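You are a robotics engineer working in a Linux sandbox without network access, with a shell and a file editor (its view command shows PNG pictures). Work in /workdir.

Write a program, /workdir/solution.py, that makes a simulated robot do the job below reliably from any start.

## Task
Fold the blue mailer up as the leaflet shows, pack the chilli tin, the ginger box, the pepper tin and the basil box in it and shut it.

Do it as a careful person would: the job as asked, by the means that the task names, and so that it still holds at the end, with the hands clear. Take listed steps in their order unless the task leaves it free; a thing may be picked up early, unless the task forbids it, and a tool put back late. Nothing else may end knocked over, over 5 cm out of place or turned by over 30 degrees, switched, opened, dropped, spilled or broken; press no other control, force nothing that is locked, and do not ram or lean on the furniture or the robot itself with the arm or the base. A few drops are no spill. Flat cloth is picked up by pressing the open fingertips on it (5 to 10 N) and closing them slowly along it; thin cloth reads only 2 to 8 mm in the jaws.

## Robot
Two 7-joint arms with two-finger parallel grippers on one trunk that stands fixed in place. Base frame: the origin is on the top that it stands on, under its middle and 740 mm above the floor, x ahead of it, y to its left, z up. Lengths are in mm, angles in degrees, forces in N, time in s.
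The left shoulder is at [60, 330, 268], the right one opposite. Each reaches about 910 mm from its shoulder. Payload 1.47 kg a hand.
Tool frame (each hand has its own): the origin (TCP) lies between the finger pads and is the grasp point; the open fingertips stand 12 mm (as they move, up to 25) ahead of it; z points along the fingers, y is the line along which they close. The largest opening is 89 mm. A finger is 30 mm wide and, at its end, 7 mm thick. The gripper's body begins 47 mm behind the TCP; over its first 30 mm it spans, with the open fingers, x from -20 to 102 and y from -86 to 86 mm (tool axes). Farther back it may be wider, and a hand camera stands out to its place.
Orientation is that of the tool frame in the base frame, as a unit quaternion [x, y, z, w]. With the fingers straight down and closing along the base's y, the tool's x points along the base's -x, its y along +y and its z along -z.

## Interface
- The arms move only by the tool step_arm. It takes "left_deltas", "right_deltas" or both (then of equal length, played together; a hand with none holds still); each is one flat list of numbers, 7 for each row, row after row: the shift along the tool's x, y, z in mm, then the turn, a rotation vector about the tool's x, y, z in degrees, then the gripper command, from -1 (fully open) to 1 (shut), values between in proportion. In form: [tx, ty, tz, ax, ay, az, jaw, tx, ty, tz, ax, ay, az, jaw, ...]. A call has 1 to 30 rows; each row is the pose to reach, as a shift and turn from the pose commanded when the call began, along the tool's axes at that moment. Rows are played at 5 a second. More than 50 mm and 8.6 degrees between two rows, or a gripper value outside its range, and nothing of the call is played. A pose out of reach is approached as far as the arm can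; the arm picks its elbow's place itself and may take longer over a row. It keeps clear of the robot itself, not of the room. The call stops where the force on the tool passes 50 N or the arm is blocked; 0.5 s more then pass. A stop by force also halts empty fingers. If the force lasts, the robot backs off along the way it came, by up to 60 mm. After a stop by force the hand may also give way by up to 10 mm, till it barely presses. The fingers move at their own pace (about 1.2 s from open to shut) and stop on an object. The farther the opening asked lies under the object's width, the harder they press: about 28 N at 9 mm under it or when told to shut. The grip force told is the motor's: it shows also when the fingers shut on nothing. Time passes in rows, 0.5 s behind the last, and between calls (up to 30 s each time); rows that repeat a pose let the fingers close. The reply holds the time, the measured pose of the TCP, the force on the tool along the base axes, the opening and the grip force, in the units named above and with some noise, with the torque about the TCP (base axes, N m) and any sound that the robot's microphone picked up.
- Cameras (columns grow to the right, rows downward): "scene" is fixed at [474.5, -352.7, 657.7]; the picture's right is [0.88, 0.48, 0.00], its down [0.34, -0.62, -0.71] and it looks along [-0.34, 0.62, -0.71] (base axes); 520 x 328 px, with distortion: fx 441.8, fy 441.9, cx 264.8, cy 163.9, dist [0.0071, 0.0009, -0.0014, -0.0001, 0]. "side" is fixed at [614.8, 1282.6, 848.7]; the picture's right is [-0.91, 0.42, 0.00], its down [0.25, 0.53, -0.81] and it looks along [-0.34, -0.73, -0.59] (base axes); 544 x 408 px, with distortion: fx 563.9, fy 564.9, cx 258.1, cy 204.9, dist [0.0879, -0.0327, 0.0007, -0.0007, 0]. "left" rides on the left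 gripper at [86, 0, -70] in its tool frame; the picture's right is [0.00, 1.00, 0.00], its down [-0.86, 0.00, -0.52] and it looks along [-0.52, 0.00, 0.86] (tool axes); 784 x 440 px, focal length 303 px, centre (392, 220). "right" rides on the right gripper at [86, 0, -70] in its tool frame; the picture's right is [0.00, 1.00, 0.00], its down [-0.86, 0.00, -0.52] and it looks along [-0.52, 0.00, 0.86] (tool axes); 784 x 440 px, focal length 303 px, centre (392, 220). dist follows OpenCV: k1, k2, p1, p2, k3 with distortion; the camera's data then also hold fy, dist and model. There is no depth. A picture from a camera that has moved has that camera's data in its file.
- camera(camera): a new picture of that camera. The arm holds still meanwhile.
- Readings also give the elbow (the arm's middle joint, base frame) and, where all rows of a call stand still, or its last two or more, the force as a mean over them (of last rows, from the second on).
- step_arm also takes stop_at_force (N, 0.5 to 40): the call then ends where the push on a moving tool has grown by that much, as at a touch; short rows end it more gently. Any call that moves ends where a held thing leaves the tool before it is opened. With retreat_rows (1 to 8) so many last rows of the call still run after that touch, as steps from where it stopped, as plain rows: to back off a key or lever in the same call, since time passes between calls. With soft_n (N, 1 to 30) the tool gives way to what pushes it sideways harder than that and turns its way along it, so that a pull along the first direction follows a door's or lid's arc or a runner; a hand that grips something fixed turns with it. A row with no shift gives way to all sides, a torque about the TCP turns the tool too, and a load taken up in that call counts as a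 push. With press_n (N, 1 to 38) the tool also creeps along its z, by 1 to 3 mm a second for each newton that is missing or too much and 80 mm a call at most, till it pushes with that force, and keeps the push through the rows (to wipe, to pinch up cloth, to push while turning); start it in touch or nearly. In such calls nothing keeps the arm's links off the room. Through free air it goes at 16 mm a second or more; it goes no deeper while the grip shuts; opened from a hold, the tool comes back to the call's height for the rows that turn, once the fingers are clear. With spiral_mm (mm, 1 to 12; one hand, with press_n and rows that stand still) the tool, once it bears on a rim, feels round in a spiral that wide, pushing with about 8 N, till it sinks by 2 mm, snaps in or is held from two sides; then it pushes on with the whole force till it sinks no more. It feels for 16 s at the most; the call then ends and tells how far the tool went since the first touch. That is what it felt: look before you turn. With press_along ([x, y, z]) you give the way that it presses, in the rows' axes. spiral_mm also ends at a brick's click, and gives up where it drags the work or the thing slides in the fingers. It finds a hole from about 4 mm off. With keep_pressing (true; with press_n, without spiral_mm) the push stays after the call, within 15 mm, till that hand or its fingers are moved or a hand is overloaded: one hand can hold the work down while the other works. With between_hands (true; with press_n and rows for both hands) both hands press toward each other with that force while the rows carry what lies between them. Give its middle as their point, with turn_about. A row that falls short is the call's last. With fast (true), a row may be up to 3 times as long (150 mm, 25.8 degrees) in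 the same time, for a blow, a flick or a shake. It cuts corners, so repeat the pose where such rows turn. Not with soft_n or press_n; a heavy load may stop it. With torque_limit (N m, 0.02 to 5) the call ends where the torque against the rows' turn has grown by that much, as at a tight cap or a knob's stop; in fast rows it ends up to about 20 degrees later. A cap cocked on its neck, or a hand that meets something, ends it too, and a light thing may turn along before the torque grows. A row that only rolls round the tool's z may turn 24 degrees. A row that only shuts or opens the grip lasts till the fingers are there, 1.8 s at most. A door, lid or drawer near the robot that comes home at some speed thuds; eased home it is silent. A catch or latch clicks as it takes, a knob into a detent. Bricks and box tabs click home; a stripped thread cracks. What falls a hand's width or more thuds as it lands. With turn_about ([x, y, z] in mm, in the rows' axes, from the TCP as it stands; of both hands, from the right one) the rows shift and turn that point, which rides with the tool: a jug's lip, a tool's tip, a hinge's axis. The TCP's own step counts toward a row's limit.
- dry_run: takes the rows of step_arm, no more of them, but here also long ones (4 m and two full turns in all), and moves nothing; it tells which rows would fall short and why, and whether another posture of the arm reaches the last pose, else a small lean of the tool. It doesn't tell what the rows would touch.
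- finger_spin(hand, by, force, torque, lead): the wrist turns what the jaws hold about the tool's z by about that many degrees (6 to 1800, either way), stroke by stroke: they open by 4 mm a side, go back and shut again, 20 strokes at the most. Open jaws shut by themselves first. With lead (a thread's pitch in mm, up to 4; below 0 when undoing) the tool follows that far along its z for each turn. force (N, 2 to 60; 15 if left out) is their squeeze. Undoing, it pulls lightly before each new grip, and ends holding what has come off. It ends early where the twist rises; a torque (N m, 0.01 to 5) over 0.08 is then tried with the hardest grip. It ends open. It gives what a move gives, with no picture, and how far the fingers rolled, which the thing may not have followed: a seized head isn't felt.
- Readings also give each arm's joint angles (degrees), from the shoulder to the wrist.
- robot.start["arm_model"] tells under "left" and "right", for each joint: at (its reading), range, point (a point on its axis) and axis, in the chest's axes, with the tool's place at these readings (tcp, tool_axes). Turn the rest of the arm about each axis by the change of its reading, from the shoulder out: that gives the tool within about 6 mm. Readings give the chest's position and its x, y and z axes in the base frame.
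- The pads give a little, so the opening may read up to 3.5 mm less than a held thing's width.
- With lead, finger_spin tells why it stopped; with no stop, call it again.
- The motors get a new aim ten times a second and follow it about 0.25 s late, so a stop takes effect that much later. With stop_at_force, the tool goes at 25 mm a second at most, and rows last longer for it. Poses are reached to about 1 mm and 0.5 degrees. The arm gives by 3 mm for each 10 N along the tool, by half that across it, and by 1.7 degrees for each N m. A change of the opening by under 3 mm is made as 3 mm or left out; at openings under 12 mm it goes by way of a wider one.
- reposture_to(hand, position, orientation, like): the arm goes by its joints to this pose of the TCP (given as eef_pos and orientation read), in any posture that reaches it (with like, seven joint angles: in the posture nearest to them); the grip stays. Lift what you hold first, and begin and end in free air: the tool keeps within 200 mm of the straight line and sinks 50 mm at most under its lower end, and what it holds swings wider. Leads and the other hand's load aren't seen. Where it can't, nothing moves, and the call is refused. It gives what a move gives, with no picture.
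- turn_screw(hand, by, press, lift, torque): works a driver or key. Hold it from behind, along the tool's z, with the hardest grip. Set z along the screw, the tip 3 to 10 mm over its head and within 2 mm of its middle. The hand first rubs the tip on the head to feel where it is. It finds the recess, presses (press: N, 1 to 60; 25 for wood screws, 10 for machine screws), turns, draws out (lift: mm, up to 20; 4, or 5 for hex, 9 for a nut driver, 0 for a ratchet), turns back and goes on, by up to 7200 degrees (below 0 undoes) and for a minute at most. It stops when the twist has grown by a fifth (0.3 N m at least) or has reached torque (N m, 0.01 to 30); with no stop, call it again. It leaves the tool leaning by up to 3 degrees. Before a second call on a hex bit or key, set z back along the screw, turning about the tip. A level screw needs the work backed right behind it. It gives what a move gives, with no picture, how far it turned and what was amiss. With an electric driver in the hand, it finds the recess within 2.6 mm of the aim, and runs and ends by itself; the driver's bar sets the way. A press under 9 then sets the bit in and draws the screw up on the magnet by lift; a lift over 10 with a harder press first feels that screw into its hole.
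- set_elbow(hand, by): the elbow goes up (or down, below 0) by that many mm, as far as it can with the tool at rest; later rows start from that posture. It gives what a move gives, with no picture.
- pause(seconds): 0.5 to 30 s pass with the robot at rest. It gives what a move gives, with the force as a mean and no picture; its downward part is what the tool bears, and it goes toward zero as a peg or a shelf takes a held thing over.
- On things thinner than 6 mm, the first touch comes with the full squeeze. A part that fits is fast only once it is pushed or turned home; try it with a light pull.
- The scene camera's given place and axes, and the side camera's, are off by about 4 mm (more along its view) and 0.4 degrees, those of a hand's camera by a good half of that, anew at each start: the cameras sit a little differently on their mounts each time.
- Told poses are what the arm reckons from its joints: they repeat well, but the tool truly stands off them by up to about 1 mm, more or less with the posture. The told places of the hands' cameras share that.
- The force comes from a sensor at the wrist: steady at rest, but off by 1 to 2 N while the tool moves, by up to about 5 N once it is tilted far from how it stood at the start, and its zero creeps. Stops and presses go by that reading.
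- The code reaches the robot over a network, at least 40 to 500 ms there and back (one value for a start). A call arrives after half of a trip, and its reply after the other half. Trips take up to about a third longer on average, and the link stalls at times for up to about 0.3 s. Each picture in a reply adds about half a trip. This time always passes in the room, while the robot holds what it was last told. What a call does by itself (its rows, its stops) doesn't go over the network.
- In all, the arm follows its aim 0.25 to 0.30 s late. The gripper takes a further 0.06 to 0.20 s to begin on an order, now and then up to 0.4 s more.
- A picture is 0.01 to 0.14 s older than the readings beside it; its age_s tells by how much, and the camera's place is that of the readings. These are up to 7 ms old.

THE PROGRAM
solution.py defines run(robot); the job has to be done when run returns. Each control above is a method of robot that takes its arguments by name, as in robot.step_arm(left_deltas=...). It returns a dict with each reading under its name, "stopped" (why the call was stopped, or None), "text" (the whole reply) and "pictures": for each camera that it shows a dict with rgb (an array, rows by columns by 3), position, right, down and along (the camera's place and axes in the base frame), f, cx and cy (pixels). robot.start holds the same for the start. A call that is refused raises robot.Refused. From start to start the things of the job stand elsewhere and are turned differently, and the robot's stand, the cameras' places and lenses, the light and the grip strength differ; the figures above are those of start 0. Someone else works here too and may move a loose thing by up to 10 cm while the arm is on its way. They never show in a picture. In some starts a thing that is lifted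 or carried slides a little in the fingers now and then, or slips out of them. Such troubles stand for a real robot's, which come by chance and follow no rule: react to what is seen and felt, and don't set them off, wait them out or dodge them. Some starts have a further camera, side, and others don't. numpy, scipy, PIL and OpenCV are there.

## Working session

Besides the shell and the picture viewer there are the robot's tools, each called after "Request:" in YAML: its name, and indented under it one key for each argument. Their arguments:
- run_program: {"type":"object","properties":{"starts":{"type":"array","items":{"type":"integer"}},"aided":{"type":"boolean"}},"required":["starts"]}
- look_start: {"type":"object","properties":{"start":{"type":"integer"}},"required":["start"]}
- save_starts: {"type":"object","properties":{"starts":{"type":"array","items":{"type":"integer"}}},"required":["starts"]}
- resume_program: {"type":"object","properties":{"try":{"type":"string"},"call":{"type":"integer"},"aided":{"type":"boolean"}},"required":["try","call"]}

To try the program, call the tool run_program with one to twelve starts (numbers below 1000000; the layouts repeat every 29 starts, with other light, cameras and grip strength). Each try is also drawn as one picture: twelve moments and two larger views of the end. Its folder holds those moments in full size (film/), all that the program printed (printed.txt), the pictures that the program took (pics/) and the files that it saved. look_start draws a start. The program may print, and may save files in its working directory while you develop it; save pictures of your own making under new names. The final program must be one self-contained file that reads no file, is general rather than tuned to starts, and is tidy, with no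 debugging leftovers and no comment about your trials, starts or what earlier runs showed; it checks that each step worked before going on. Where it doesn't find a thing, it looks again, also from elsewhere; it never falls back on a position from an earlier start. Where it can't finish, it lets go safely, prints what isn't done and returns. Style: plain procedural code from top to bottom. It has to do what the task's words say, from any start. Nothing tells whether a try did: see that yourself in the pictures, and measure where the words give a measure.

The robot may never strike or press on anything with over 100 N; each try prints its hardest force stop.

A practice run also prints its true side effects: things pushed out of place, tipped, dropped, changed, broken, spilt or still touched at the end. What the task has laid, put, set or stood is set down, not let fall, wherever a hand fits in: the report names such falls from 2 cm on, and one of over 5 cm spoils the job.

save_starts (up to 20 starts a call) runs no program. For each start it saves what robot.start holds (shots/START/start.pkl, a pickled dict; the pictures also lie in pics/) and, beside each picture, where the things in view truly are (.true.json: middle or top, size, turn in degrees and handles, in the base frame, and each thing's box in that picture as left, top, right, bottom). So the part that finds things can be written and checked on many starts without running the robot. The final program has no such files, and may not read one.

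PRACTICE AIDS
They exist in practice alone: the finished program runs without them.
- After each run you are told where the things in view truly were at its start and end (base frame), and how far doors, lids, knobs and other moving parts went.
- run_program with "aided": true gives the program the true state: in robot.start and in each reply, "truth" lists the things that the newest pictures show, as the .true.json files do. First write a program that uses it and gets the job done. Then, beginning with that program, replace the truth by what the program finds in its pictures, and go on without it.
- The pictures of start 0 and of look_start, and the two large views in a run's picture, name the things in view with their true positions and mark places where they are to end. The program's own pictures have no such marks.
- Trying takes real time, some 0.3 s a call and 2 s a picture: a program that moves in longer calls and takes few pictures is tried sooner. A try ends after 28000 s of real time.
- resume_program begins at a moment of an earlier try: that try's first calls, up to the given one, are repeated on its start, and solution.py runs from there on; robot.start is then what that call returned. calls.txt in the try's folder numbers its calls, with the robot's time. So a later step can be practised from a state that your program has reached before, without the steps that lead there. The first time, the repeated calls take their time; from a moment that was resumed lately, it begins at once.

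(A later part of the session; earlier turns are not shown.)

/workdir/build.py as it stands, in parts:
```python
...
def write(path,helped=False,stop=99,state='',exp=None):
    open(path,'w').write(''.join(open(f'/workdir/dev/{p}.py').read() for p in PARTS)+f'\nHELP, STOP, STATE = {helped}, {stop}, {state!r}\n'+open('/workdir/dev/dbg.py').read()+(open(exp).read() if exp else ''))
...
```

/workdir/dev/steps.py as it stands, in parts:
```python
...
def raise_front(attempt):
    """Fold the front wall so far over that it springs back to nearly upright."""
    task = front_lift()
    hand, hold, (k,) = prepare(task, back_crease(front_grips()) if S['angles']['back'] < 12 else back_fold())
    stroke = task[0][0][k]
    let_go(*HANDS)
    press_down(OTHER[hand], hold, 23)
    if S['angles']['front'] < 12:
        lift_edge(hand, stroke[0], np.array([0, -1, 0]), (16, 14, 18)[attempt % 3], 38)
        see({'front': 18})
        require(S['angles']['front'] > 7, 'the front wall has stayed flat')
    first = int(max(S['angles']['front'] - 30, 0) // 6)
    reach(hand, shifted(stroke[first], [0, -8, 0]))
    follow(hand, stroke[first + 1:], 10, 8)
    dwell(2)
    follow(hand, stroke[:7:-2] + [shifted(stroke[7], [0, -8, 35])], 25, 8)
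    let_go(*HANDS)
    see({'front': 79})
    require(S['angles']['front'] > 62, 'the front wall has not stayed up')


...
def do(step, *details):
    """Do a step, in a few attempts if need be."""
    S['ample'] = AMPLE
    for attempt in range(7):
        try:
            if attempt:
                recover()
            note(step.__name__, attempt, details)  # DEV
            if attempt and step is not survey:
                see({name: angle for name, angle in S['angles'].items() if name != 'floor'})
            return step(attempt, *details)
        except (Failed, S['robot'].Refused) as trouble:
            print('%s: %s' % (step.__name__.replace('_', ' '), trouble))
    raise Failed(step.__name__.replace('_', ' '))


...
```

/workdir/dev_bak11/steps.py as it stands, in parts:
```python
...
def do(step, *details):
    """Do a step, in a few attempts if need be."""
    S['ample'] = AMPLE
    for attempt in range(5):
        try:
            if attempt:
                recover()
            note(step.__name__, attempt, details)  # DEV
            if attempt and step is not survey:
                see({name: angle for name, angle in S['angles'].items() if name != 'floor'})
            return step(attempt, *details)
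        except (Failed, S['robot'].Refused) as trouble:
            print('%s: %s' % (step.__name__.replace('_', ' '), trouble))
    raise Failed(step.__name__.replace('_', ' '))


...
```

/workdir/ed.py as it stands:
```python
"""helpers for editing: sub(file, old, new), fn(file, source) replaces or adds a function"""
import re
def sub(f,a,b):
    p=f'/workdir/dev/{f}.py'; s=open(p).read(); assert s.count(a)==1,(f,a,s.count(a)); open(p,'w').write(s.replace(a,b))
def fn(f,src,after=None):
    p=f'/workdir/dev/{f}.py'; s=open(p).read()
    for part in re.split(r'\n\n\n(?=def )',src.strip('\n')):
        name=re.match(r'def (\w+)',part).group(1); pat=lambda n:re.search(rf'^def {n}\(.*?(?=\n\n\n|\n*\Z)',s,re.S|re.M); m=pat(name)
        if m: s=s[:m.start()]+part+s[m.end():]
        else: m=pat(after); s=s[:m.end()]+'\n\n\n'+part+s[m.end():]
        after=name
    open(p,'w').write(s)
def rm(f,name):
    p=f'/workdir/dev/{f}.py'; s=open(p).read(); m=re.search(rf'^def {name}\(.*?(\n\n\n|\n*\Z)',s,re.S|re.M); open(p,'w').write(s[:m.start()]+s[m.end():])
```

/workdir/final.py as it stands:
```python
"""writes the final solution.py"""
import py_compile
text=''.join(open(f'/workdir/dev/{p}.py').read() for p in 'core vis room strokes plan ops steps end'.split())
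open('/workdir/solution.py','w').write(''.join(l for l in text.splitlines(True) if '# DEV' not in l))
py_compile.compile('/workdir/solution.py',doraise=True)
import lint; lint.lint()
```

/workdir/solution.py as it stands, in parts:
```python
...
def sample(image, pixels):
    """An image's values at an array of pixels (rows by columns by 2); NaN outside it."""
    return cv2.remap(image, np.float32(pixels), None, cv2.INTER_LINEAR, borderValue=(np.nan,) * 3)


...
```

```bash
cd /workdir && export OMP_NUM_THREADS=1 OPENBLAS_NUM_THREADS=1 && cp dev_bak11/ops.py dev_bak11/steps.py dev/ && python - <<'E'
from ed import *
sub('steps',"(16, 14, 18)[attempt % 3], 38)","(16, 14, 15)[attempt % 3], 38)")
sub('steps',"for attempt in range(5):","for attempt in range(7):")
E
sed -n 339,383p dev/steps.py; sed -n 431,510p dev/steps.py; python final.py; wc solution.py; grep -n "print\|DBG\|note(\|audit\|truth" solution.py
```

```text
def pack(attempt, name):
    length = SPICES[name][0]
    if name not in S['spices']:
        let_go(*HANDS)
        spots = table_spots(np.zeros(3), 1000)[:, :2]
        for other in S['spices'].values():
            spots = spots[np.linalg.norm(spots - other[:2], axis=1) > 50 - 12 * attempt]
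        place, clarity = find_spice(look_round(attempt), name, spots, 24)
        audit_spice(name, place, clarity)  # DEV
        require(clarity > CLEARLY, 'the %s is not in sight' % name)
        if in_mailer(place):
            return
        S['spices'][name] = place
    if max(pick_rooms(name, [spice_grip(length)]).values()) < -6:
        let_go(*HANDS)
        bring_out(name)
    rooms = pick_rooms(name, [spice_grip(length)])
    print('   pick rooms', *map(round, rooms.values()))  # DEV
    hand = prepare(packing(), wing_fold(1), wing_fold(-1), closing(), workers=[hand for hand in HANDS if rooms[hand] > max(rooms.values()) - 5])[0]
    let_go(*HANDS)
    grip = shifted(slot(*SLOTS[name], length), 0, length - 14)
    pick(hand, name, [spice_grip(length)], polar(hand, placed(S['place'], grip))[5])
    reach(hand, shifted(grip, [0, -20 - grip[0][1], 80]))
    grip = shifted(grip, [0, -slide_in_fingers(hand, name), 0])
    # Where a fallen spice is in the way, this one is laid on top of it.
    for shift in (0, -6, 6, -12, 12, 3):
        follow(hand, [shifted(aimed(hand), 4 * UP), at_height(shifted(grip, [0, shift, 0]), aimed(hand)[0][2] + 4)], 20)
        follow(hand, [shifted(grip, [0, shift, -1])], 5, stop_at_force=5)
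        if aimed(hand)[0][2] < grip[0][2] + 15:
            break
    require(aimed(hand)[0][2] < grip[0][2] + 32, 'the %s does not go into the mailer' % name)
    S['hold'][hand] = None
    stroke = [shifted(pose, SPICE_HEIGHT * (aimed(hand)[0][2] > grip[0][2] + 15) * UP) for pose in nudge(SLOTS[name][1])]
    follow(hand, [shifted(aimed(hand), 0, length + 4)] * 2)
    follow(hand, [shifted(aimed(hand), 16 * UP)])
    if SLOTS[name][0] > 0:
        follow(hand, [shifted(stroke[-1], 16 * UP)])
        set_jaw(hand, 0.0)
        follow(hand, [shifted(stroke[0], 16 * UP)] * 2 + stroke, 25)
    rise(hand, 150)
    place, clarity = find_spice(pictures([hand]), name, table_spots(to_world(S['place'], np.zeros(3)), 100)[:, :2], 25)
    audit_spice(name, place, clarity)  # DEV
    require(clarity > CLEARLY / 2 and in_mailer(place), 'the %s does not lie in the mailer' % name)


def shut_lid(attempt):
    if S['angles']['flap'] < 55:
        fold_flap(attempt)
    hand, (_, _, k) = hold_rim()
    stroke = shut_strokes(S['angles'])[k]
    camera = heading(stroke[0][1][:, 0])
    if S['angles']['lid'] < 72:
        reach(hand, shifted(stroke[0], 20 * UP))
        follow(hand, stroke)
        rise(hand, 150)
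        S['angles'].update({'left wing': 89, 'right wing': 89})
        see({'lid': 84, 'flap': 95})
        require(S['angles']['lid'] >= 72, 'the flap has not gone in')
    reach(hand, fingers([0, -42, 110], camera))
    follow(hand, [fingers([0, -42, 58], camera)], 5, stop_at_force=9)
    dwell(3)
    rise(hand, 150)
    let_go(*HANDS)
    for hand in HANDS:
        watch(hand, mailer_balls())
    S['angles']['flap'] = 90
    see({'lid': 90})
    require(S['angles']['back'] + S['angles']['lid'] > 176, 'the lid has not stayed shut')


def recover():
    """After a mishap: let go, the holding hand last, and take the hands clear to where they see the mailer."""
    S['waiting'] = None
    for hand in sorted(HANDS, key=lambda hand: bool(S['hold'][hand])) * 2:
        if S['hold'][hand] == 'spice':
            set_down(hand)
        elif S['hold'][hand]:
            let_go(hand)
        elif 1.2 < measured(hand)[2] < 50:
            set_jaw(hand, 60.0)
        rise(hand, 170)
        if 'place' in S:
            watch(hand, mailer_balls())


def do(step, *details):
    """Do a step, in a few attempts if need be."""
    S['ample'] = AMPLE
    for attempt in range(7):
        try:
            if attempt:
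                recover()
            note(step.__name__, attempt, details)  # DEV
            if attempt and step is not survey:
                see({name: angle for name, angle in S['angles'].items() if name != 'floor'})
            return step(attempt, *details)
        except (Failed, S['robot'].Refused) as trouble:
            print('%s: %s' % (step.__name__.replace('_', ' '), trouble))
    raise Failed(step.__name__.replace('_', ' '))


def main():
    do(survey)
    do(raise_front)
    do(crease_back)
    do(raise_front)
    do(raise_back)
    s = S.setdefault('first side', max(SIDES, key=lambda s: best_way(S['place'], ear_fold(s), HANDS)[0]))
    do(fold_ears, s, strip_lift(s))
    do(raise_strip, s, ear_fold(-s))
    do(fold_ears, -s, first_wall(s))
    do(roll_first_wall, s)
    do(raise_strip, -s, second_wall(-s))
    do(roll_second_wall, -s)
    for name in SPICES:
        do(pack, name)
    for s in SIDES:
        do(fold_wing, s)
    do(tip_flap)
    do(fold_flap)
    do(shut_lid)
lint ok; unused: []
 2010 13158 99583 solution.py
1645:            print('square front: %s' % trouble)
1790:            print('set down: %s' % trouble)
1975:            print('%s: %s' % (step.__name__.replace('_', ' '), trouble))
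2006:        print('Not done: the step "%s" and those after it.' % step)
2010:            print('Not done: taking the hands clear (%s).' % trouble)
```

```bash
cd /workdir && cp -r dev dev_bak12 && cp solution.py solution_final1.py && python -c "
import random
r=random.SystemRandom(); L=r.sample(range(29),29); s=[29*r.randrange(1000,34000)+l for l in L]; print(s); print(L); open('fresh.txt','w').write(str(s))"
```

```text
[611911, 367573, 881518, 373220, 722210, 612400, 522247, 574330, 33861, 861970, 333828, 603026, 495027, 191957, 474510, 515215, 414021, 156573, 642256, 296749, 744513, 35674, 620674, 327971, 582427, 373809, 52817, 141718, 860733]
[11, 27, 5, 19, 23, 7, 15, 14, 18, 3, 9, 0, 26, 6, 12, 1, 17, 2, 22, 21, 25, 4, 16, 10, 20, 28, 8, 24, 13]
```

Request:
run_program:
  starts: [611911,367573,881518,373220,722210,612400,522247,574330,33861,861970,333828,603026]

```text
start 611911: the program ran to its end; ended at 787 s after 469 calls; force stops 0; side effects: none; picture: runs/084_start611911/film.png
truly, at the start (base frame, mm): blue mailer middle [111.0, -209.0, 2.0], turned -46.0 degrees; chilli tin middle [291.0, -513.0, 15.0], turned -57.0 degrees; blue mailer inside top [114.0, -206.0, 3.0], turned -46.0 degrees; ginger box middle [358.0, -469.0, 15.0], turned -57.0 degrees; pepper tin middle [425.0, -425.0, 15.0], turned -57.0 degrees; basil box middle [492.0, -382.0, 15.0], turned -57.0 degrees; mailer leaflet middle [442.0, 63.0, 133.0], turned -52.0 degrees; white parts tray middle [391.0, -447.0, 6.0], turned -57.0 degrees; blue mailer tuck flap middle [307.0, -20.0, 2.0], turned to -0.0 degrees (shut 90.0, open 0.0); blue mailer right lid wing middle [324.0, -163.0, 2.0], turned to 0.0 degrees (shut 90.0, open 0.0); blue mailer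 right inner wall middle [253.0, -356.0, 2.0], turned to 0.0 degrees (shut 90.0, open 0.0); blue mailer lid middle [244.0, -81.0, 2.0], turned to -0.0 degrees (shut 90.0, open 0.0); green napkin middle [589.0, -664.0, 18.0], its own corners [[556.0, -674.0, 1.0], [635.0, -767.0, 10.0], [653.0, -592.0, 51.0], [585.0, -560.0, 1.0]], 30% lying open; blue mailer right wall top middle [229.0, -331.0, 2.0], turned to 0.0 degrees (shut 90.0, open 0.0); blue mailer right back ear middle [265.0, -237.0, 2.0], turned to 0.0 degrees (shut 90.0, open 0.0); blue mailer right outer wall middle [205.0, -306.0, 2.0], turned to 0.0 degrees (shut 90.0, open 0.0)
truly, at the end (base frame, mm): blue mailer middle [181.0, -136.0, 3.0], turned -39.0 degrees; chilli tin middle [291.0, -513.0, 15.0], turned -57.0 degrees; blue mailer inside top [183.0, -133.0, 5.0], turned -39.0 degrees; ginger box middle [358.0, -469.0, 15.0], turned -57.0 degrees; pepper tin middle [425.0, -425.0, 15.0], turned -57.0 degrees; basil box middle [492.0, -382.0, 15.0], turned -57.0 degrees; white parts tray middle [391.0, -447.0, 6.0], turned -57.0 degrees; blue mailer tuck flap middle [334.0, 54.0, 107.0], turned to -0.0 degrees (shut 90.0, open 0.0); mailer leaflet middle [463.0, 86.0, 133.0], turned -44.0 degrees; blue mailer lid middle [286.0, -5.0, 64.0], turned to -0.6 degrees (shut 90.0, open 0.0); blue mailer right inner wall middle [340.0, -264.0, 4.0], turned to -0.3 degrees (shut 90.0, open 0.0); green napkin middle [589.0, -664.0, 18.0], its own corners [[556.0, -674.0, 1.0], [635.0, -767.0, 10.0], [653.0, -592.0, 51.0], [585.0, -560.0, 1.0]], 30% lying open; blue mailer right front ear middle [238.0, -268.0, 35.0], turned to -0.8 degrees (shut 90.0, open 0.0); blue mailer left lid wing middle [196.0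, 67.0, 64.0], turned to 0.4 degrees (shut 90.0, open 0.0); blue mailer right lid wing middle [376.0, -77.0, 64.0], turned to 0.5 degrees (shut 90.0, open 0.0); blue mailer right wall top middle [313.0, -243.0, 4.0], turned to -0.2 degrees (shut 90.0, open 0.0)
truly, parts that move: blue mailer tuck flap turns from 90 (shut) to 0 (open) degrees: -0 at the start, -0.1 to -0 on the way, -0 at the end; blue mailer right lid wing turns from 90 (shut) to 0 (open) degrees: 0 at the start, 0 to 0.5 on the way, 0.5 at the end; blue mailer right inner wall turns from 90 (shut) to 0 (open) degrees: 0 at the start, -0.7 to 0 on the way, -0.3 at the end; blue mailer lid turns from 90 (shut) to 0 (open) degrees: -0 at the start, -0.6 to 0.6 on the way, -0.6 at the end; blue mailer right wall top turns from 90 (shut) to 0 (open) degrees: 0 at the start, -1.5 to 0.1 on the way, -0.2 at the end; blue mailer right back ear turns from 90 (shut) to 0 (open) degrees: 0 at the start, 0 to 0.6 on the way, 0.5 at the end; blue mailer right outer wall turns from 90 (shut) to 0 (open) degrees: 0 at the start, 0 to 0.6 on the way, 0.5 at the end; blue mailer left lid wing turns from 90 (shut) to 0 (open) degrees: 0 at the start, 0 to 0.4 on the way, 0.4 at the end
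raise back: the left arm fell short
raise back: the left arm fell short
raise back: the left arm fell short
raise back: the left arm fell short
raise back: the left arm fell short
raise back: the left arm fell short
raise back: the left arm fell short
Not done: the step "raise back" and those after it.

start 367573: the program ran to its end; ended at 1088 s after 630 calls; force stops 0; side effects: none; picture: runs/084_start367573/film.png
truly, at the start (base frame, mm): blue mailer middle [498.0, -298.0, 2.0], turned 112.0 degrees; chilli tin middle [272.0, 52.0, 15.0], turned 147.0 degrees; blue mailer inside top [494.0, -299.0, 3.0], turned 112.0 degrees; ginger box middle [228.0, -15.0, 15.0], turned 147.0 degrees; pepper tin middle [184.0, -82.0, 15.0], turned 147.0 degrees; basil box middle [140.0, -148.0, 15.0], turned 147.0 degrees; blue mailer left back ear middle [459.0, -450.0, 2.0], turned to 0.0 degrees (shut 90.0, open 0.0); blue mailer left lid wing middle [368.0, -473.0, 2.0], turned to 0.0 degrees (shut 90.0, open 0.0); blue mailer left outer wall middle [547.0, -423.0, 2.0], turned to 0.0 degrees (shut 90.0, open 0.0); blue mailer left wall top middle [560.0, -456.0, 2.0], turned to 0.0 degrees (shut 90.0, open 0.0); blue mailer back wall middle [411.0, -332.0, 2.0], turned to -0.0 degrees (shut 90.0, open 0.0); blue mailer left inner wall middle [573.0, -488.0, 2.0], turned to 0.0 degrees (shut 90.0, open 0.0); blue mailer lid middle [326.0, -366.0, 2.0], turned to -0.0 degrees (shut 90.0, open 0.0); blue mailer right inner wall middle [422.0, -108.0, 2.0], turned to 0.0 degrees (shut 90.0, open 0.0); blue mailer right wall top middle [435.0, -140.0, 2.0], turned to 0.0 degrees (shut 90.0, open 0.0); blue mailer tuck flap middle [244.0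, -398.0, 2.0], turned to -0.0 degrees (shut 90.0, open 0.0)
truly, at the end (base frame, mm): blue mailer lid middle [425.0, -172.0, 62.0], turned to 91.3 degrees (shut 90.0, open 0.0); blue mailer front wall middle [485.0, -154.0, 33.0], turned to 89.5 degrees (shut 90.0, open 0.0); blue mailer tuck flap middle [482.0, -155.0, 32.0], turned to 88.2 degrees (shut 90.0, open 0.0); blue mailer right wall top middle [397.0, -76.0, 65.0], turned to 85.2 degrees (shut 90.0, open 0.0); blue mailer left wall top middle [455.0, -268.0, 65.0], turned to 80.4 degrees (shut 90.0, open 0.0); blue mailer right lid wing middle [398.0, -84.0, 39.0], turned to 89.1 degrees (shut 90.0, open 0.0); blue mailer right inner wall middle [398.0, -80.0, 34.0], turned to 94.2 degrees (shut 90.0, open 0.0); blue mailer right outer wall middle [396.0, -73.0, 33.0], turned to 89.6 degrees (shut 90.0, open 0.0); blue mailer left lid wing middle [452.0, -261.0, 39.0], turned to 89.1 degrees (shut 90.0, open 0.0); blue mailer left inner wall middle [454.0, -265.0, 35.0], turned to 98.8 degrees (shut 90.0, open 0.0); blue mailer back wall middle [368.0, -190.0, 33.0], turned to 90.9 degrees (shut 90.0, open 0.0); blue mailer left outer wall middle [456.0, -271.0, 33.0], turned to 89.6 degrees (shut 90.0, open 0.0); white parts tray middle [206.0, -48.0, 6.0], turned 147.0 degrees; green napkin middle [-24.0, 169.0, 18.0], its own corners [[9.0, 179.0, 1.0], [-69.0, 272.0, 10.0], [-88.0, 97.0, 51.0], [-19.0, 65.0, 1.0]], 30% lying open
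truly, parts that move: blue mailer left back ear turns from 90 (shut) to 0 (open) degrees: 0 at the start, -4.3 to 142.5 on the way, 89.6 at the end; blue mailer left lid wing turns from 90 (shut) to 0 (open) degrees: 0 at the start, 0 to 146.1 on the way, 89.1 at the end; blue mailer left outer wall turns from 90 (shut) to 0 (open) degrees: 0 at the start, -0.2 to 90.4 on the way, 89.6 at the end; blue mailer left wall top turns from 90 (shut) to 0 (open) degrees: 0 at the start, -0.2 to 80.5 on the way, 80.4 at the end; blue mailer back wall turns from 90 (shut) to 0 (open) degrees: -0 at the start, -0 to 92.2 on the way, 90.9 at the end; blue mailer left inner wall turns from 90 (shut) to 0 (open) degrees: 0 at the start, 0 to 107.7 on the way, 98.8 at the end; blue mailer lid turns from 90 (shut) to 0 (open) degrees: -0 at the start, -2.1 to 91.3 on the way, 91.3 at the end; blue mailer right inner wall turns from 90 (shut) to 0 (open) degrees: 0 at the start, 0 to 126.5 on the way, 94.2 at the end

start 881518: the program ran to its end; ended at 1185 s after 789 calls; force stops 0; side effects: none; picture: runs/084_start881518/film.png
truly, at the start (base frame, mm): blue mailer middle [229.0, 147.0, 2.0], turned 108.0 degrees; chilli tin middle [225.0, 520.0, 15.0], turned 89.0 degrees; blue mailer inside top [225.0, 146.0, 3.0], turned 108.0 degrees; ginger box middle [145.0, 522.0, 15.0], turned 89.0 degrees; pepper tin middle [65.0, 524.0, 15.0], turned 89.0 degrees; basil box middle [-15.0, 526.0, 15.0], turned 89.0 degrees; green napkin middle [153.0, 786.0, 18.0], its own corners [[183.0, 770.0, 1.0], [193.0, 891.0, 10.0], [57.0, 781.0, 51.0], [83.0, 709.0, 1.0]], 30% lying open; blue mailer left front ear middle [355.0, 53.0, 2.0], turned to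 -0.0 degrees (shut 90.0, open 0.0); blue mailer left wall top middle [281.0, -15.0, 2.0], turned to 0.0 degrees (shut 90.0, open 0.0); blue mailer left inner wall middle [291.0, -48.0, 2.0], turned to 0.0 degrees (shut 90.0, open 0.0); blue mailer left outer wall middle [270.0, 18.0, 2.0], turned to 0.0 degrees (shut 90.0, open 0.0); blue mailer front wall middle [318.0, 175.0, 2.0], turned to 0.0 degrees (shut 90.0, open 0.0); blue checked towel middle [-126.0, 793.0, 16.0], its own corners [[8.0, 782.0, 1.0], [-37.0, 856.0, 5.0], [-266.0, 781.0, 3.0], [-164.0, 656.0, 1.0]], 30% lying open; white parts tray middle [105.0, 523.0, 6.0], turned 89.0 degrees; blue mailer left back ear middle [181.0, -2.0, 2.0], turned to 0.0 degrees (shut 90.0, open 0.0); blue mailer right front ear middle [278.0, 296.0, 2.0], turned to -0.0 degrees (shut 90.0, open 0.0)
truly, at the end (base frame, mm): blue mailer left wall top middle [338.0, 57.0, 65.0], turned to 80.6 degrees (shut 90.0, open 0.0); blue mailer left lid wing middle [330.0, 57.0, 39.0], turned to 89.1 degrees (shut 90.0, open 0.0); blue mailer left inner wall middle [334.0, 57.0, 35.0], turned to 98.7 degrees (shut 90.0, open 0.0); blue mailer left outer wall middle [342.0, 57.0, 33.0], turned to 89.6 degrees (shut 90.0, open 0.0); blue mailer lid middle [238.0, 62.0, 62.0], turned to 91.2 degrees (shut 90.0, open 0.0); blue mailer front wall middle [242.0, 125.0, 33.0], turned to 89.3 degrees (shut 90.0, open 0.0); blue mailer tuck flap middle [242.0, 122.0, 32.0], turned to 88.4 degrees (shut 90.0, open 0.0); blue mailer back wall middle [235.0, 2.0, 33.0], turned to 91.0 degrees (shut 90.0, open 0.0); blue mailer right wall top middle [138.0, 69.0, 65.0], turned to 80.8 degrees (shut 90.0, open 0.0); blue mailer right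 inner wall middle [142.0, 69.0, 35.0], turned to 98.4 degrees (shut 90.0, open 0.0); blue mailer right outer wall middle [135.0, 69.0, 33.0], turned to 89.6 degrees (shut 90.0, open 0.0)
truly, parts that move: blue mailer left front ear turns from 90 (shut) to 0 (open) degrees: -0 at the start, -13.7 to 151 on the way, 89.6 at the end; blue mailer left wall top turns from 90 (shut) to 0 (open) degrees: 0 at the start, 0 to 80.6 on the way, 80.6 at the end; blue mailer left inner wall turns from 90 (shut) to 0 (open) degrees: 0 at the start, 0 to 109.1 on the way, 98.7 at the end; blue mailer left outer wall turns from 90 (shut) to 0 (open) degrees: 0 at the start, -0.8 to 90.4 on the way, 89.6 at the end; blue mailer front wall turns from 90 (shut) to 0 (open) degrees: 0 at the start, 0 to 141.4 on the way, 89.3 at the end; blue mailer left back ear turns from 90 (shut) to 0 (open) degrees: 0 at the start, -0.9 to 142.6 on the way, 89.5 at the end; blue mailer right front ear turns from 90 (shut) to 0 (open) degrees: -0 at the start, -13.7 to 151.7 on the way, 89.6 at the end; blue mailer right outer wall turns from 90 (shut) to 0 (open) degrees: 0 at the start, -0.6 to 90.4 on the way, 89.6 at the end

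start 373220: the program ran to its end; ended at 905 s after 677 calls; force stops 0; side effects: none; picture: runs/084_start373220/film.png
truly, at the start (base frame, mm): blue mailer middle [230.0, 187.0, 2.0], turned 74.0 degrees; chilli tin middle [41.0, 538.0, 15.0], turned -74.0 degrees; blue mailer inside top [226.0, 188.0, 3.0], turned 74.0 degrees; ginger box middle [118.0, 561.0, 15.0], turned -74.0 degrees; pepper tin middle [195.0, 583.0, 15.0], turned -74.0 degrees; basil box middle [272.0, 605.0, 15.0], turned -74.0 degrees; blue mailer left front ear middle [283.0, 39.0, 2.0], turned to -0.0 degrees (shut 90.0, open 0.0); blue mailer front wall middle [319.0, 161.0, 2.0], turned to 0.0 degrees (shut 90.0, open 0.0); green napkin middle [203.0, 836.0, 18.0], its own corners [[233.0, 820.0, 1.0], [243.0, 941.0, 10.0], [107.0, 831.0, 51.0], [133.0, 759.0, 1.0]], 30% lying open; blue mailer left outer wall middle [193.0, 57.0, 2.0], turned to 0.0 degrees (shut 90.0, open 0.0); blue checked towel middle [-77.0, 843.0, 16.0], its own corners [[58.0, 832.0, 1.0], [13.0, 906.0, 5.0], [-216.0, 831.0, 3.0], [-114.0, 706.0, 1.0]], 30% lying open; blue mailer left wall top middle [183.0, 24.0, 2.0], turned to 0.0 degrees (shut 90.0, open 0.0); white parts tray middle [156.0, 572.0, 6.0], turned -74.0 degrees; blue mailer left inner wall middle [174.0, -9.0, 2.0], turned to 0.0 degrees (shut 90.0, open 0.0); blue mailer right front ear middle [354.0, 284.0, 2.0], turned to -0.0 degrees (shut 90.0, open 0.0); blue mailer left back ear middle [107.0, 90.0, 2.0], turned to 0.0 degrees (shut 90.0, open 0.0)
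truly, at the end (base frame, mm): blue mailer left wall top middle [338.0, 139.0, 65.0], turned to 87.4 degrees (shut 90.0, open 0.0); blue mailer right wall top middle [332.0, -61.0, 64.0], turned to 91.6 degrees (shut 90.0, open 0.0); blue mailer lid middle [335.0, 39.0, 62.0], turned to 91.3 degrees (shut 90.0, open 0.0); blue mailer left lid wing middle [338.0, 131.0, 39.0], turned to 89.1 degrees (shut 90.0, open 0.0); blue mailer left inner wall middle [338.0, 135.0, 34.0], turned to 91.9 degrees (shut 90.0, open 0.0); blue mailer left outer wall middle [338.0, 142.0, 33.0], turned to 89.6 degrees (shut 90.0, open 0.0); blue mailer right lid wing middle [332.0, -53.0, 39.0], turned to 88.7 degrees (shut 90.0, open 0.0); blue mailer right outer wall middle [331.0, -64.0, 33.0], turned to 89.6 degrees (shut 90.0, open 0.0); blue mailer right inner wall middle [332.0, -58.0, 33.0], turned to 88.1 degrees (shut 90.0, open 0.0); blue mailer back wall middle [396.0, 37.0, 33.0], turned to 90.9 degrees (shut 90.0, open 0.0); blue mailer tuck flap middle [276.0, 41.0, 32.0], turned to 88.3 degrees (shut 90.0, open 0.0); blue mailer front wall middle [273.0, 41.0, 33.0], turned to 89.4 degrees (shut 90.0, open 0.0)
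truly, parts that move: blue mailer left front ear turns from 90 (shut) to 0 (open) degrees: -0 at the start, -12.4 to 151.5 on the way, 89.5 at the end; blue mailer front wall turns from 90 (shut) to 0 (open) degrees: 0 at the start, 0 to 140.8 on the way, 89.4 at the end; blue mailer left outer wall turns from 90 (shut) to 0 (open) degrees: 0 at the start, 0 to 90.5 on the way, 89.6 at the end; blue mailer left wall top turns from 90 (shut) to 0 (open) degrees: 0 at the start, 0 to 87.5 on the way, 87.4 at the end; blue mailer left inner wall turns from 90 (shut) to 0 (open) degrees: 0 at the start, 0 to 122.5 on the way, 91.9 at the end; blue mailer right front ear turns from 90 (shut) to 0 (open) degrees: -0 at the start, -12.4 to 149.8 on the way, 89.6 at the end; blue mailer left back ear turns from 90 (shut) to 0 (open) degrees: 0 at the start, -1 to 140.6 on the way, 89.5 at the end; blue mailer right outer wall turns from 90 (shut) to 0 (open) degrees: 0 at the start, 0 to 90.5 on the way, 89.6 at the end

start 722210: the program ran to its end; ended at 1187 s after 678 calls; force stops 0; side effects: none; picture: runs/084_start722210/film.png
truly, at the start (base frame, mm): blue mailer middle [251.0, 170.0, 2.0], turned 78.0 degrees; chilli tin middle [343.0, 545.0, 15.0], turned 77.0 degrees; blue mailer inside top [247.0, 170.0, 3.0], turned 78.0 degrees; ginger box middle [265.0, 564.0, 15.0], turned 77.0 degrees; pepper tin middle [187.0, 582.0, 15.0], turned 77.0 degrees; basil box middle [109.0, 601.0, 15.0], turned 77.0 degrees; blue mailer front wall middle [341.0, 150.0, 2.0], turned to 0.0 degrees (shut 90.0, open 0.0); blue mailer left front ear middle [313.0, 26.0, 2.0], turned to -0.0 degrees (shut 90.0, open 0.0); green napkin middle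 [203.0, 836.0, 18.0], its own corners [[233.0, 820.0, 1.0], [243.0, 941.0, 10.0], [107.0, 831.0, 51.0], [133.0, 759.0, 1.0]], 30% lying open; blue checked towel middle [-76.0, 843.0, 16.0], its own corners [[58.0, 832.0, 1.0], [13.0, 906.0, 5.0], [-216.0, 831.0, 3.0], [-114.0, 706.0, 1.0]], 30% lying open; blue mailer right front ear middle [367.0, 275.0, 2.0], turned to -0.0 degrees (shut 90.0, open 0.0); blue mailer left outer wall middle [222.0, 38.0, 2.0], turned to 0.0 degrees (shut 90.0, open 0.0); white parts tray middle [226.0, 573.0, 6.0], turned 77.0 degrees; blue mailer left wall top middle [214.0, 4.0, 2.0], turned to 0.0 degrees (shut 90.0, open 0.0); blue mailer left inner wall middle [207.0, -30.0, 2.0], turned to 0.0 degrees (shut 90.0, open 0.0); blue mailer right outer wall middle [279.0, 301.0, 2.0], turned to 0.0 degrees (shut 90.0, open 0.0)
truly, at the end (base frame, mm): blue mailer left wall top middle [319.0, 127.0, 65.0], turned to 80.5 degrees (shut 90.0, open 0.0); blue mailer right wall top middle [321.0, -74.0, 64.0], turned to 94.0 degrees (shut 90.0, open 0.0); blue mailer lid middle [321.0, 26.0, 62.0], turned to 91.3 degrees (shut 90.0, open 0.0); blue mailer left lid wing middle [320.0, 119.0, 39.0], turned to 89.1 degrees (shut 90.0, open 0.0); blue mailer right lid wing middle [322.0, -66.0, 39.0], turned to 88.0 degrees (shut 90.0, open 0.0); blue mailer left inner wall middle [319.0, 123.0, 35.0], turned to 98.8 degrees (shut 90.0, open 0.0); blue mailer right outer wall middle [321.0, -77.0, 33.0], turned to 89.6 degrees (shut 90.0, open 0.0); blue mailer left outer wall middle [319.0, 130.0, 33.0], turned to 89.6 degrees (shut 90.0, open 0.0); blue mailer right inner wall middle [321.0, -70.0, 33.0], turned to 86.3 degrees (shut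 90.0, open 0.0); blue mailer back wall middle [381.0, 27.0, 33.0], turned to 90.9 degrees (shut 90.0, open 0.0); blue mailer tuck flap middle [261.0, 26.0, 32.0], turned to 88.3 degrees (shut 90.0, open 0.0); blue mailer front wall middle [258.0, 26.0, 33.0], turned to 89.4 degrees (shut 90.0, open 0.0)
truly, parts that move: blue mailer front wall turns from 90 (shut) to 0 (open) degrees: 0 at the start, 0 to 141.6 on the way, 89.4 at the end; blue mailer left front ear turns from 90 (shut) to 0 (open) degrees: -0 at the start, -14.1 to 150.2 on the way, 89.6 at the end; blue mailer right front ear turns from 90 (shut) to 0 (open) degrees: -0 at the start, -14.1 to 152.8 on the way, 89.5 at the end; blue mailer left outer wall turns from 90 (shut) to 0 (open) degrees: 0 at the start, 0 to 90.4 on the way, 89.6 at the end; blue mailer left wall top turns from 90 (shut) to 0 (open) degrees: 0 at the start, 0 to 80.5 on the way, 80.5 at the end; blue mailer left inner wall turns from 90 (shut) to 0 (open) degrees: 0 at the start, 0 to 109.5 on the way, 98.8 at the end; blue mailer right outer wall turns from 90 (shut) to 0 (open) degrees: 0 at the start, 0 to 90.4 on the way, 89.6 at the end; blue mailer right wall top turns from 90 (shut) to 0 (open) degrees: 0 at the start, -0.3 to 94.1 on the way, 94 at the end
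raise front: the left arm fell short

start 612400: the program ran to its end; ended at 870 s after 678 calls; force stops 0; side effects: none; picture: runs/084_start612400/film.png
truly, at the start (base frame, mm): blue mailer middle [311.0, 229.0, 2.0], turned 95.0 degrees; chilli tin middle [60.0, 570.0, 15.0], turned -91.0 degrees; blue mailer inside top [307.0, 229.0, 3.0], turned 95.0 degrees; ginger box middle [140.0, 569.0, 15.0], turned -91.0 degrees; pepper tin middle [220.0, 569.0, 15.0], turned -91.0 degrees; basil box middle [300.0, 568.0, 15.0], turned -91.0 degrees; blue mailer left front ear middle [414.0, 110.0, 2.0], turned to -0.0 degrees (shut 90.0, open 0.0); blue mailer left wall top middle [326.0, 60.0, 2.0], turned to 0.0 degrees (shut 90.0, open 0.0); blue mailer left outer wall middle [323.0, 95.0, 2.0], turned to 0.0 degrees (shut 90.0, open 0.0); blue mailer left inner wall middle [329.0, 26.0, 2.0], turned to 0.0 degrees (shut 90.0, open 0.0); blue checked towel middle [-27.0, 893.0, 16.0], its own corners [[108.0, 882.0, 1.0], [63.0, 956.0, 5.0], [-166.0, 881.0, 3.0], [-64.0, 756.0, 1.0]], 30% lying open; white parts tray middle [180.0, 569.0, 6.0], turned -91.0 degrees; blue mailer left back ear middle [231.0, 94.0, 2.0], turned to 0.0 degrees (shut 90.0, open 0.0); blue mailer front wall middle [404.0, 237.0, 2.0], turned to 0.0 degrees (shut 90.0, open 0.0); green napkin middle [253.0, 886.0, 18.0], its own corners [[283.0, 870.0, 1.0], [293.0, 991.0, 10.0], [157.0, 881.0, 51.0], [183.0, 809.0, 1.0]], 30% lying open; blue mailer back wall middle [219.0, 221.0, 2.0], turned to -0.0 degrees (shut 90.0, open 0.0)
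truly, at the end (base frame, mm): blue mailer left wall top middle [433.0, 91.0, 65.0], turned to 81.2 degrees (shut 90.0, open 0.0); blue mailer lid middle [333.0, 82.0, 62.0], turned to 91.3 degrees (shut 90.0, open 0.0); blue mailer left lid wing middle [425.0, 90.0, 39.0], turned to 89.1 degrees (shut 90.0, open 0.0); blue mailer front wall middle [328.0, 145.0, 33.0], turned to 89.4 degrees (shut 90.0, open 0.0); blue mailer left inner wall middle [429.0, 91.0, 35.0], turned to 98.1 degrees (shut 90.0, open 0.0); blue mailer tuck flap middle [328.0, 142.0, 32.0], turned to 88.3 degrees (shut 90.0, open 0.0); blue mailer left outer wall middle [436.0, 91.0, 33.0], turned to 89.6 degrees (shut 90.0, open 0.0); blue mailer back wall middle [338.0, 22.0, 33.0], turned to 90.9 degrees (shut 90.0, open 0.0); blue mailer right wall top middle [233.0, 75.0, 65.0], turned to 89.7 degrees (shut 90.0, open 0.0); blue mailer right inner wall middle [236.0, 75.0, 34.0], turned to 90.6 degrees (shut 90.0, open 0.0); blue mailer right outer wall middle [230.0, 75.0, 33.0], turned to 89.6 degrees (shut 90.0, open 0.0)
truly, parts that move: blue mailer left front ear turns from 90 (shut) to 0 (open) degrees: -0 at the start, -13.8 to 149.7 on the way, 89.6 at the end; blue mailer left wall top turns from 90 (shut) to 0 (open) degrees: 0 at the start, -0.2 to 81.2 on the way, 81.2 at the end; blue mailer left outer wall turns from 90 (shut) to 0 (open) degrees: 0 at the start, -0.2 to 90.4 on the way, 89.6 at the end; blue mailer left inner wall turns from 90 (shut) to 0 (open) degrees: 0 at the start, 0 to 108.6 on the way, 98.1 at the end; blue mailer left back ear turns from 90 (shut) to 0 (open) degrees: 0 at the start, -3.6 to 142 on the way, 89.5 at the end; blue mailer front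 wall turns from 90 (shut) to 0 (open) degrees: 0 at the start, 0 to 141.5 on the way, 89.4 at the end; blue mailer back wall turns from 90 (shut) to 0 (open) degrees: -0 at the start, -0 to 92.2 on the way, 90.9 at the end; blue mailer right outer wall turns from 90 (shut) to 0 (open) degrees: 0 at the start, 0 to 90.4 on the way, 89.6 at the end

start 522247: the program ran to its end; ended at 1145 s after 814 calls; force stops 0; side effects: none; picture: runs/084_start522247/film.png
truly, at the start (base frame, mm): blue mailer middle [226.0, -252.0, 2.0], turned 83.0 degrees; chilli tin middle [42.0, 168.0, 15.0], turned -91.0 degrees; blue mailer inside top [222.0, -252.0, 3.0], turned 83.0 degrees; ginger box middle [122.0, 167.0, 15.0], turned -91.0 degrees; pepper tin middle [202.0, 165.0, 15.0], turned -91.0 degrees; basil box middle [282.0, 164.0, 15.0], turned -91.0 degrees; blue mailer front wall middle [318.0, -264.0, 2.0], turned to 0.0 degrees (shut 90.0, open 0.0); blue mailer right front ear middle [333.0, -137.0, 2.0], turned to -0.0 degrees (shut 90.0, open 0.0); blue mailer right outer wall middle [243.0, -118.0, 2.0], turned to 0.0 degrees (shut 90.0, open 0.0); blue mailer left front ear middle [301.0, -390.0, 2.0], turned to -0.0 degrees (shut 90.0, open 0.0); white parts tray middle [162.0, 166.0, 6.0], turned -91.0 degrees; blue mailer right wall top middle [247.0, -84.0, 2.0], turned to 0.0 degrees (shut 90.0, open 0.0); blue mailer right inner wall middle [252.0, -50.0, 2.0], turned to 0.0 degrees (shut 90.0, open 0.0); blue mailer left outer wall middle [209.0, -386.0, 2.0], turned to 0.0 degrees (shut 90.0, open 0.0); blue mailer back wall middle [133.0, -240.0, 2.0], turned to -0.0 degrees (shut 90.0, open 0.0); blue mailer right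 back ear middle [151.0, -114.0, 2.0], turned to 0.0 degrees (shut 90.0, open 0.0)
truly, at the end (base frame, mm): blue mailer right wall top middle [346.0, -65.0, 65.0], turned to 80.5 degrees (shut 90.0, open 0.0); blue mailer right lid wing middle [338.0, -64.0, 39.0], turned to 89.1 degrees (shut 90.0, open 0.0); blue mailer right inner wall middle [342.0, -65.0, 35.0], turned to 98.7 degrees (shut 90.0, open 0.0); blue mailer right outer wall middle [350.0, -64.0, 33.0], turned to 89.6 degrees (shut 90.0, open 0.0); blue mailer lid middle [246.0, -68.0, 62.0], turned to 91.4 degrees (shut 90.0, open 0.0); blue mailer front wall middle [249.0, -130.0, 33.0], turned to 89.4 degrees (shut 90.0, open 0.0); blue mailer tuck flap middle [249.0, -127.0, 32.0], turned to 88.2 degrees (shut 90.0, open 0.0); blue mailer back wall middle [244.0, -8.0, 33.0], turned to 90.8 degrees (shut 90.0, open 0.0); blue mailer left wall top middle [146.0, -73.0, 65.0], turned to 79.9 degrees (shut 90.0, open 0.0); blue mailer left lid wing middle [154.0, -72.0, 39.0], turned to 89.1 degrees (shut 90.0, open 0.0); blue mailer left inner wall middle [150.0, -73.0, 35.0], turned to 99.4 degrees (shut 90.0, open 0.0); blue mailer left outer wall middle [143.0, -73.0, 33.0], turned to 89.6 degrees (shut 90.0, open 0.0); white parts tray middle [164.0, 178.0, 6.0], turned -93.0 degrees
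truly, parts that move: blue mailer front wall turns from 90 (shut) to 0 (open) degrees: 0 at the start, 0 to 140.3 on the way, 89.4 at the end; blue mailer right front ear turns from 90 (shut) to 0 (open) degrees: -0 at the start, -11.4 to 153.5 on the way, 89.6 at the end; blue mailer right outer wall turns from 90 (shut) to 0 (open) degrees: 0 at the start, -0.7 to 90.4 on the way, 89.6 at the end; blue mailer left front ear turns from 90 (shut) to 0 (open) degrees: -0 at the start, -11.4 to 150.6 on the way, 89.6 at the end; blue mailer right wall top turns from 90 (shut) to 0 (open) degrees: 0 at the start, -0.3 to 80.5 on the way, 80.5 at the end; blue mailer right inner wall turns from 90 (shut) to 0 (open) degrees: 0 at the start, 0 to 109.6 on the way, 98.7 at the end; blue mailer left outer wall turns from 90 (shut) to 0 (open) degrees: 0 at the start, -0.2 to 90.4 on the way, 89.6 at the end; blue mailer back wall turns from 90 (shut) to 0 (open) degrees: -0 at the start, -0 to 92.1 on the way, 90.8 at the end
square front: the right arm fell short
roll first wall: the left arm fell short

start 574330: the program ran to its end; ended at 1198 s after 695 calls; force stops 0; side effects: none; picture: runs/084_start574330/film.png
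truly, at the start (base frame, mm): blue mailer middle [300.0, 233.0, 2.0], turned 89.0 degrees; chilli tin middle [91.0, 492.0, 15.0], turned -62.0 degrees; blue mailer inside top [296.0, 233.0, 3.0], turned 89.0 degrees; ginger box middle [162.0, 529.0, 15.0], turned -62.0 degrees; pepper tin middle [233.0, 567.0, 15.0], turned -62.0 degrees; basil box middle [303.0, 604.0, 15.0], turned -62.0 degrees; blue mailer left front ear middle [389.0, 104.0, 2.0], turned to -0.0 degrees (shut 90.0, open 0.0); blue mailer left wall top middle [297.0, 63.0, 2.0], turned to 0.0 degrees (shut 90.0, open 0.0); blue mailer left inner wall middle [296.0, 29.0, 2.0], turned to 0.0 degrees (shut 90.0, open 0.0); blue mailer left outer wall middle [297.0, 98.0, 2.0], turned to 0.0 degrees (shut 90.0, open 0.0); blue checked towel middle [-26.0, 893.0, 16.0], its own corners [[108.0, 882.0, 1.0], [63.0, 956.0, 5.0], [-166.0, 881.0, 3.0], [-64.0, 756.0, 1.0]], 30% lying open; blue mailer front wall middle [393.0, 231.0, 2.0], turned to 0.0 degrees (shut 90.0, open 0.0); blue mailer left back ear middle [206.0, 107.0, 2.0], turned to 0.0 degrees (shut 90.0, open 0.0); green napkin middle [253.0, 886.0, 18.0], its own corners [[283.0, 870.0, 1.0], [293.0, 991.0, 10.0], [157.0, 881.0, 51.0], [183.0, 809.0, 1.0]], 30% lying open; white parts tray middle [197.0, 548.0, 6.0], turned -62.0 degrees; blue mailer back wall middle [207.0, 235.0, 2.0], turned to -0.0 degrees (shut 90.0, open 0.0)
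truly, at the end (base frame, mm): blue mailer left wall top middle [429.0, 98.0, 65.0], turned to 80.7 degrees (shut 90.0, open 0.0); blue mailer left lid wing middle [422.0, 95.0, 39.0], turned to 89.1 degrees (shut 90.0, open 0.0); blue mailer left inner wall middle [425.0, 97.0, 35.0], turned to 98.5 degrees (shut 90.0, open 0.0); blue mailer lid middle [332.0, 71.0, 62.0], turned to 91.5 degrees (shut 90.0, open 0.0); blue mailer left outer wall middle [432.0, 99.0, 33.0], turned to 89.6 degrees (shut 90.0, open 0.0); blue mailer front wall middle [316.0, 132.0, 33.0], turned to 89.4 degrees (shut 90.0, open 0.0); blue mailer tuck flap middle [317.0, 129.0, 32.0], turned to 88.1 degrees (shut 90.0, open 0.0); blue mailer back wall middle [348.0, 13.0, 33.0], turned to 90.7 degrees (shut 90.0, open 0.0); blue mailer right wall top middle [235.0, 47.0, 64.0], turned to 92.0 degrees (shut 90.0, open 0.0); blue mailer right inner wall middle [238.0, 47.0, 33.0], turned to 88.2 degrees (shut 90.0, open 0.0); blue mailer right outer wall middle [232.0, 46.0, 33.0], turned to 89.6 degrees (shut 90.0, open 0.0)
truly, parts that move: blue mailer left front ear turns from 90 (shut) to 0 (open) degrees: -0 at the start, -14.8 to 152.7 on the way, 89.6 at the end; blue mailer left wall top turns from 90 (shut) to 0 (open) degrees: 0 at the start, -0.3 to 80.7 on the way, 80.7 at the end; blue mailer left inner wall turns from 90 (shut) to 0 (open) degrees: 0 at the start, 0 to 108 on the way, 98.5 at the end; blue mailer left outer wall turns from 90 (shut) to 0 (open) degrees: 0 at the start, -0.6 to 90.4 on the way, 89.6 at the end; blue mailer front wall turns from 90 (shut) to 0 (open) degrees: 0 at the start, 0 to 142 on the way, 89.4 at the end; blue mailer left back ear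 turns from 90 (shut) to 0 (open) degrees: 0 at the start, -4.2 to 142.3 on the way, 89.6 at the end; blue mailer back wall turns from 90 (shut) to 0 (open) degrees: -0 at the start, -0 to 92.2 on the way, 90.7 at the end; blue mailer right outer wall turns from 90 (shut) to 0 (open) degrees: 0 at the start, -0.7 to 90.4 on the way, 89.6 at the end

start 33861: the program ran to its end; ended at 1061 s after 666 calls; force stops 0; side effects: none; picture: runs/084_start33861/film.png
truly, at the start (base frame, mm): blue mailer middle [282.0, 146.0, 2.0], turned 76.0 degrees; chilli tin middle [29.0, 529.0, 15.0], turned -79.0 degrees; blue mailer inside top [279.0, 147.0, 3.0], turned 76.0 degrees; ginger box middle [107.0, 545.0, 15.0], turned -79.0 degrees; pepper tin middle [186.0, 561.0, 15.0], turned -79.0 degrees; basil box middle [264.0, 576.0, 15.0], turned -79.0 degrees; blue mailer left front ear middle [341.0, 0.0, 2.0], turned to -0.0 degrees (shut 90.0, open 0.0); blue mailer front wall middle [372.0, 123.0, 2.0], turned to 0.0 degrees (shut 90.0, open 0.0); green napkin middle [203.0, 836.0, 18.0], its own corners [[233.0, 820.0, 1.0], [243.0, 941.0, 10.0], [107.0, 831.0, 51.0], [133.0, 759.0, 1.0]], 30% lying open; blue checked towel middle [-76.0, 843.0, 16.0], its own corners [[58.0, 832.0, 1.0], [13.0, 906.0, 5.0], [-216.0, 831.0, 3.0], [-114.0, 706.0, 1.0]], 30% lying open; blue mailer left outer wall middle [250.0, 15.0, 2.0], turned to 0.0 degrees (shut 90.0, open 0.0); blue mailer right front ear middle [402.0, 247.0, 2.0], turned to -0.0 degrees (shut 90.0, open 0.0); blue mailer left wall top middle [241.0, -19.0, 2.0], turned to 0.0 degrees (shut 90.0, open 0.0); white parts tray middle [146.0, 553.0, 6.0], turned -79.0 degrees; blue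 mailer left inner wall middle [233.0, -53.0, 2.0], turned to 0.0 degrees (shut 90.0, open 0.0); blue mailer right outer wall middle [315.0, 277.0, 2.0], turned to 0.0 degrees (shut 90.0, open 0.0)
truly, at the end (base frame, mm): blue mailer left wall top middle [327.0, 121.0, 65.0], turned to 80.7 degrees (shut 90.0, open 0.0); blue mailer right wall top middle [314.0, -79.0, 64.0], turned to 91.6 degrees (shut 90.0, open 0.0); blue mailer lid middle [321.0, 21.0, 62.0], turned to 91.3 degrees (shut 90.0, open 0.0); blue mailer left lid wing middle [327.0, 114.0, 39.0], turned to 89.1 degrees (shut 90.0, open 0.0); blue mailer left inner wall middle [327.0, 118.0, 35.0], turned to 98.6 degrees (shut 90.0, open 0.0); blue mailer left outer wall middle [327.0, 125.0, 33.0], turned to 89.6 degrees (shut 90.0, open 0.0); blue mailer right lid wing middle [315.0, -71.0, 39.0], turned to 88.1 degrees (shut 90.0, open 0.0); blue mailer right outer wall middle [314.0, -82.0, 33.0], turned to 89.6 degrees (shut 90.0, open 0.0); blue mailer right inner wall middle [314.0, -75.0, 33.0], turned to 88.6 degrees (shut 90.0, open 0.0); blue mailer back wall middle [381.0, 18.0, 33.0], turned to 90.9 degrees (shut 90.0, open 0.0); blue mailer tuck flap middle [262.0, 25.0, 32.0], turned to 88.3 degrees (shut 90.0, open 0.0); blue mailer front wall middle [259.0, 25.0, 33.0], turned to 89.4 degrees (shut 90.0, open 0.0)
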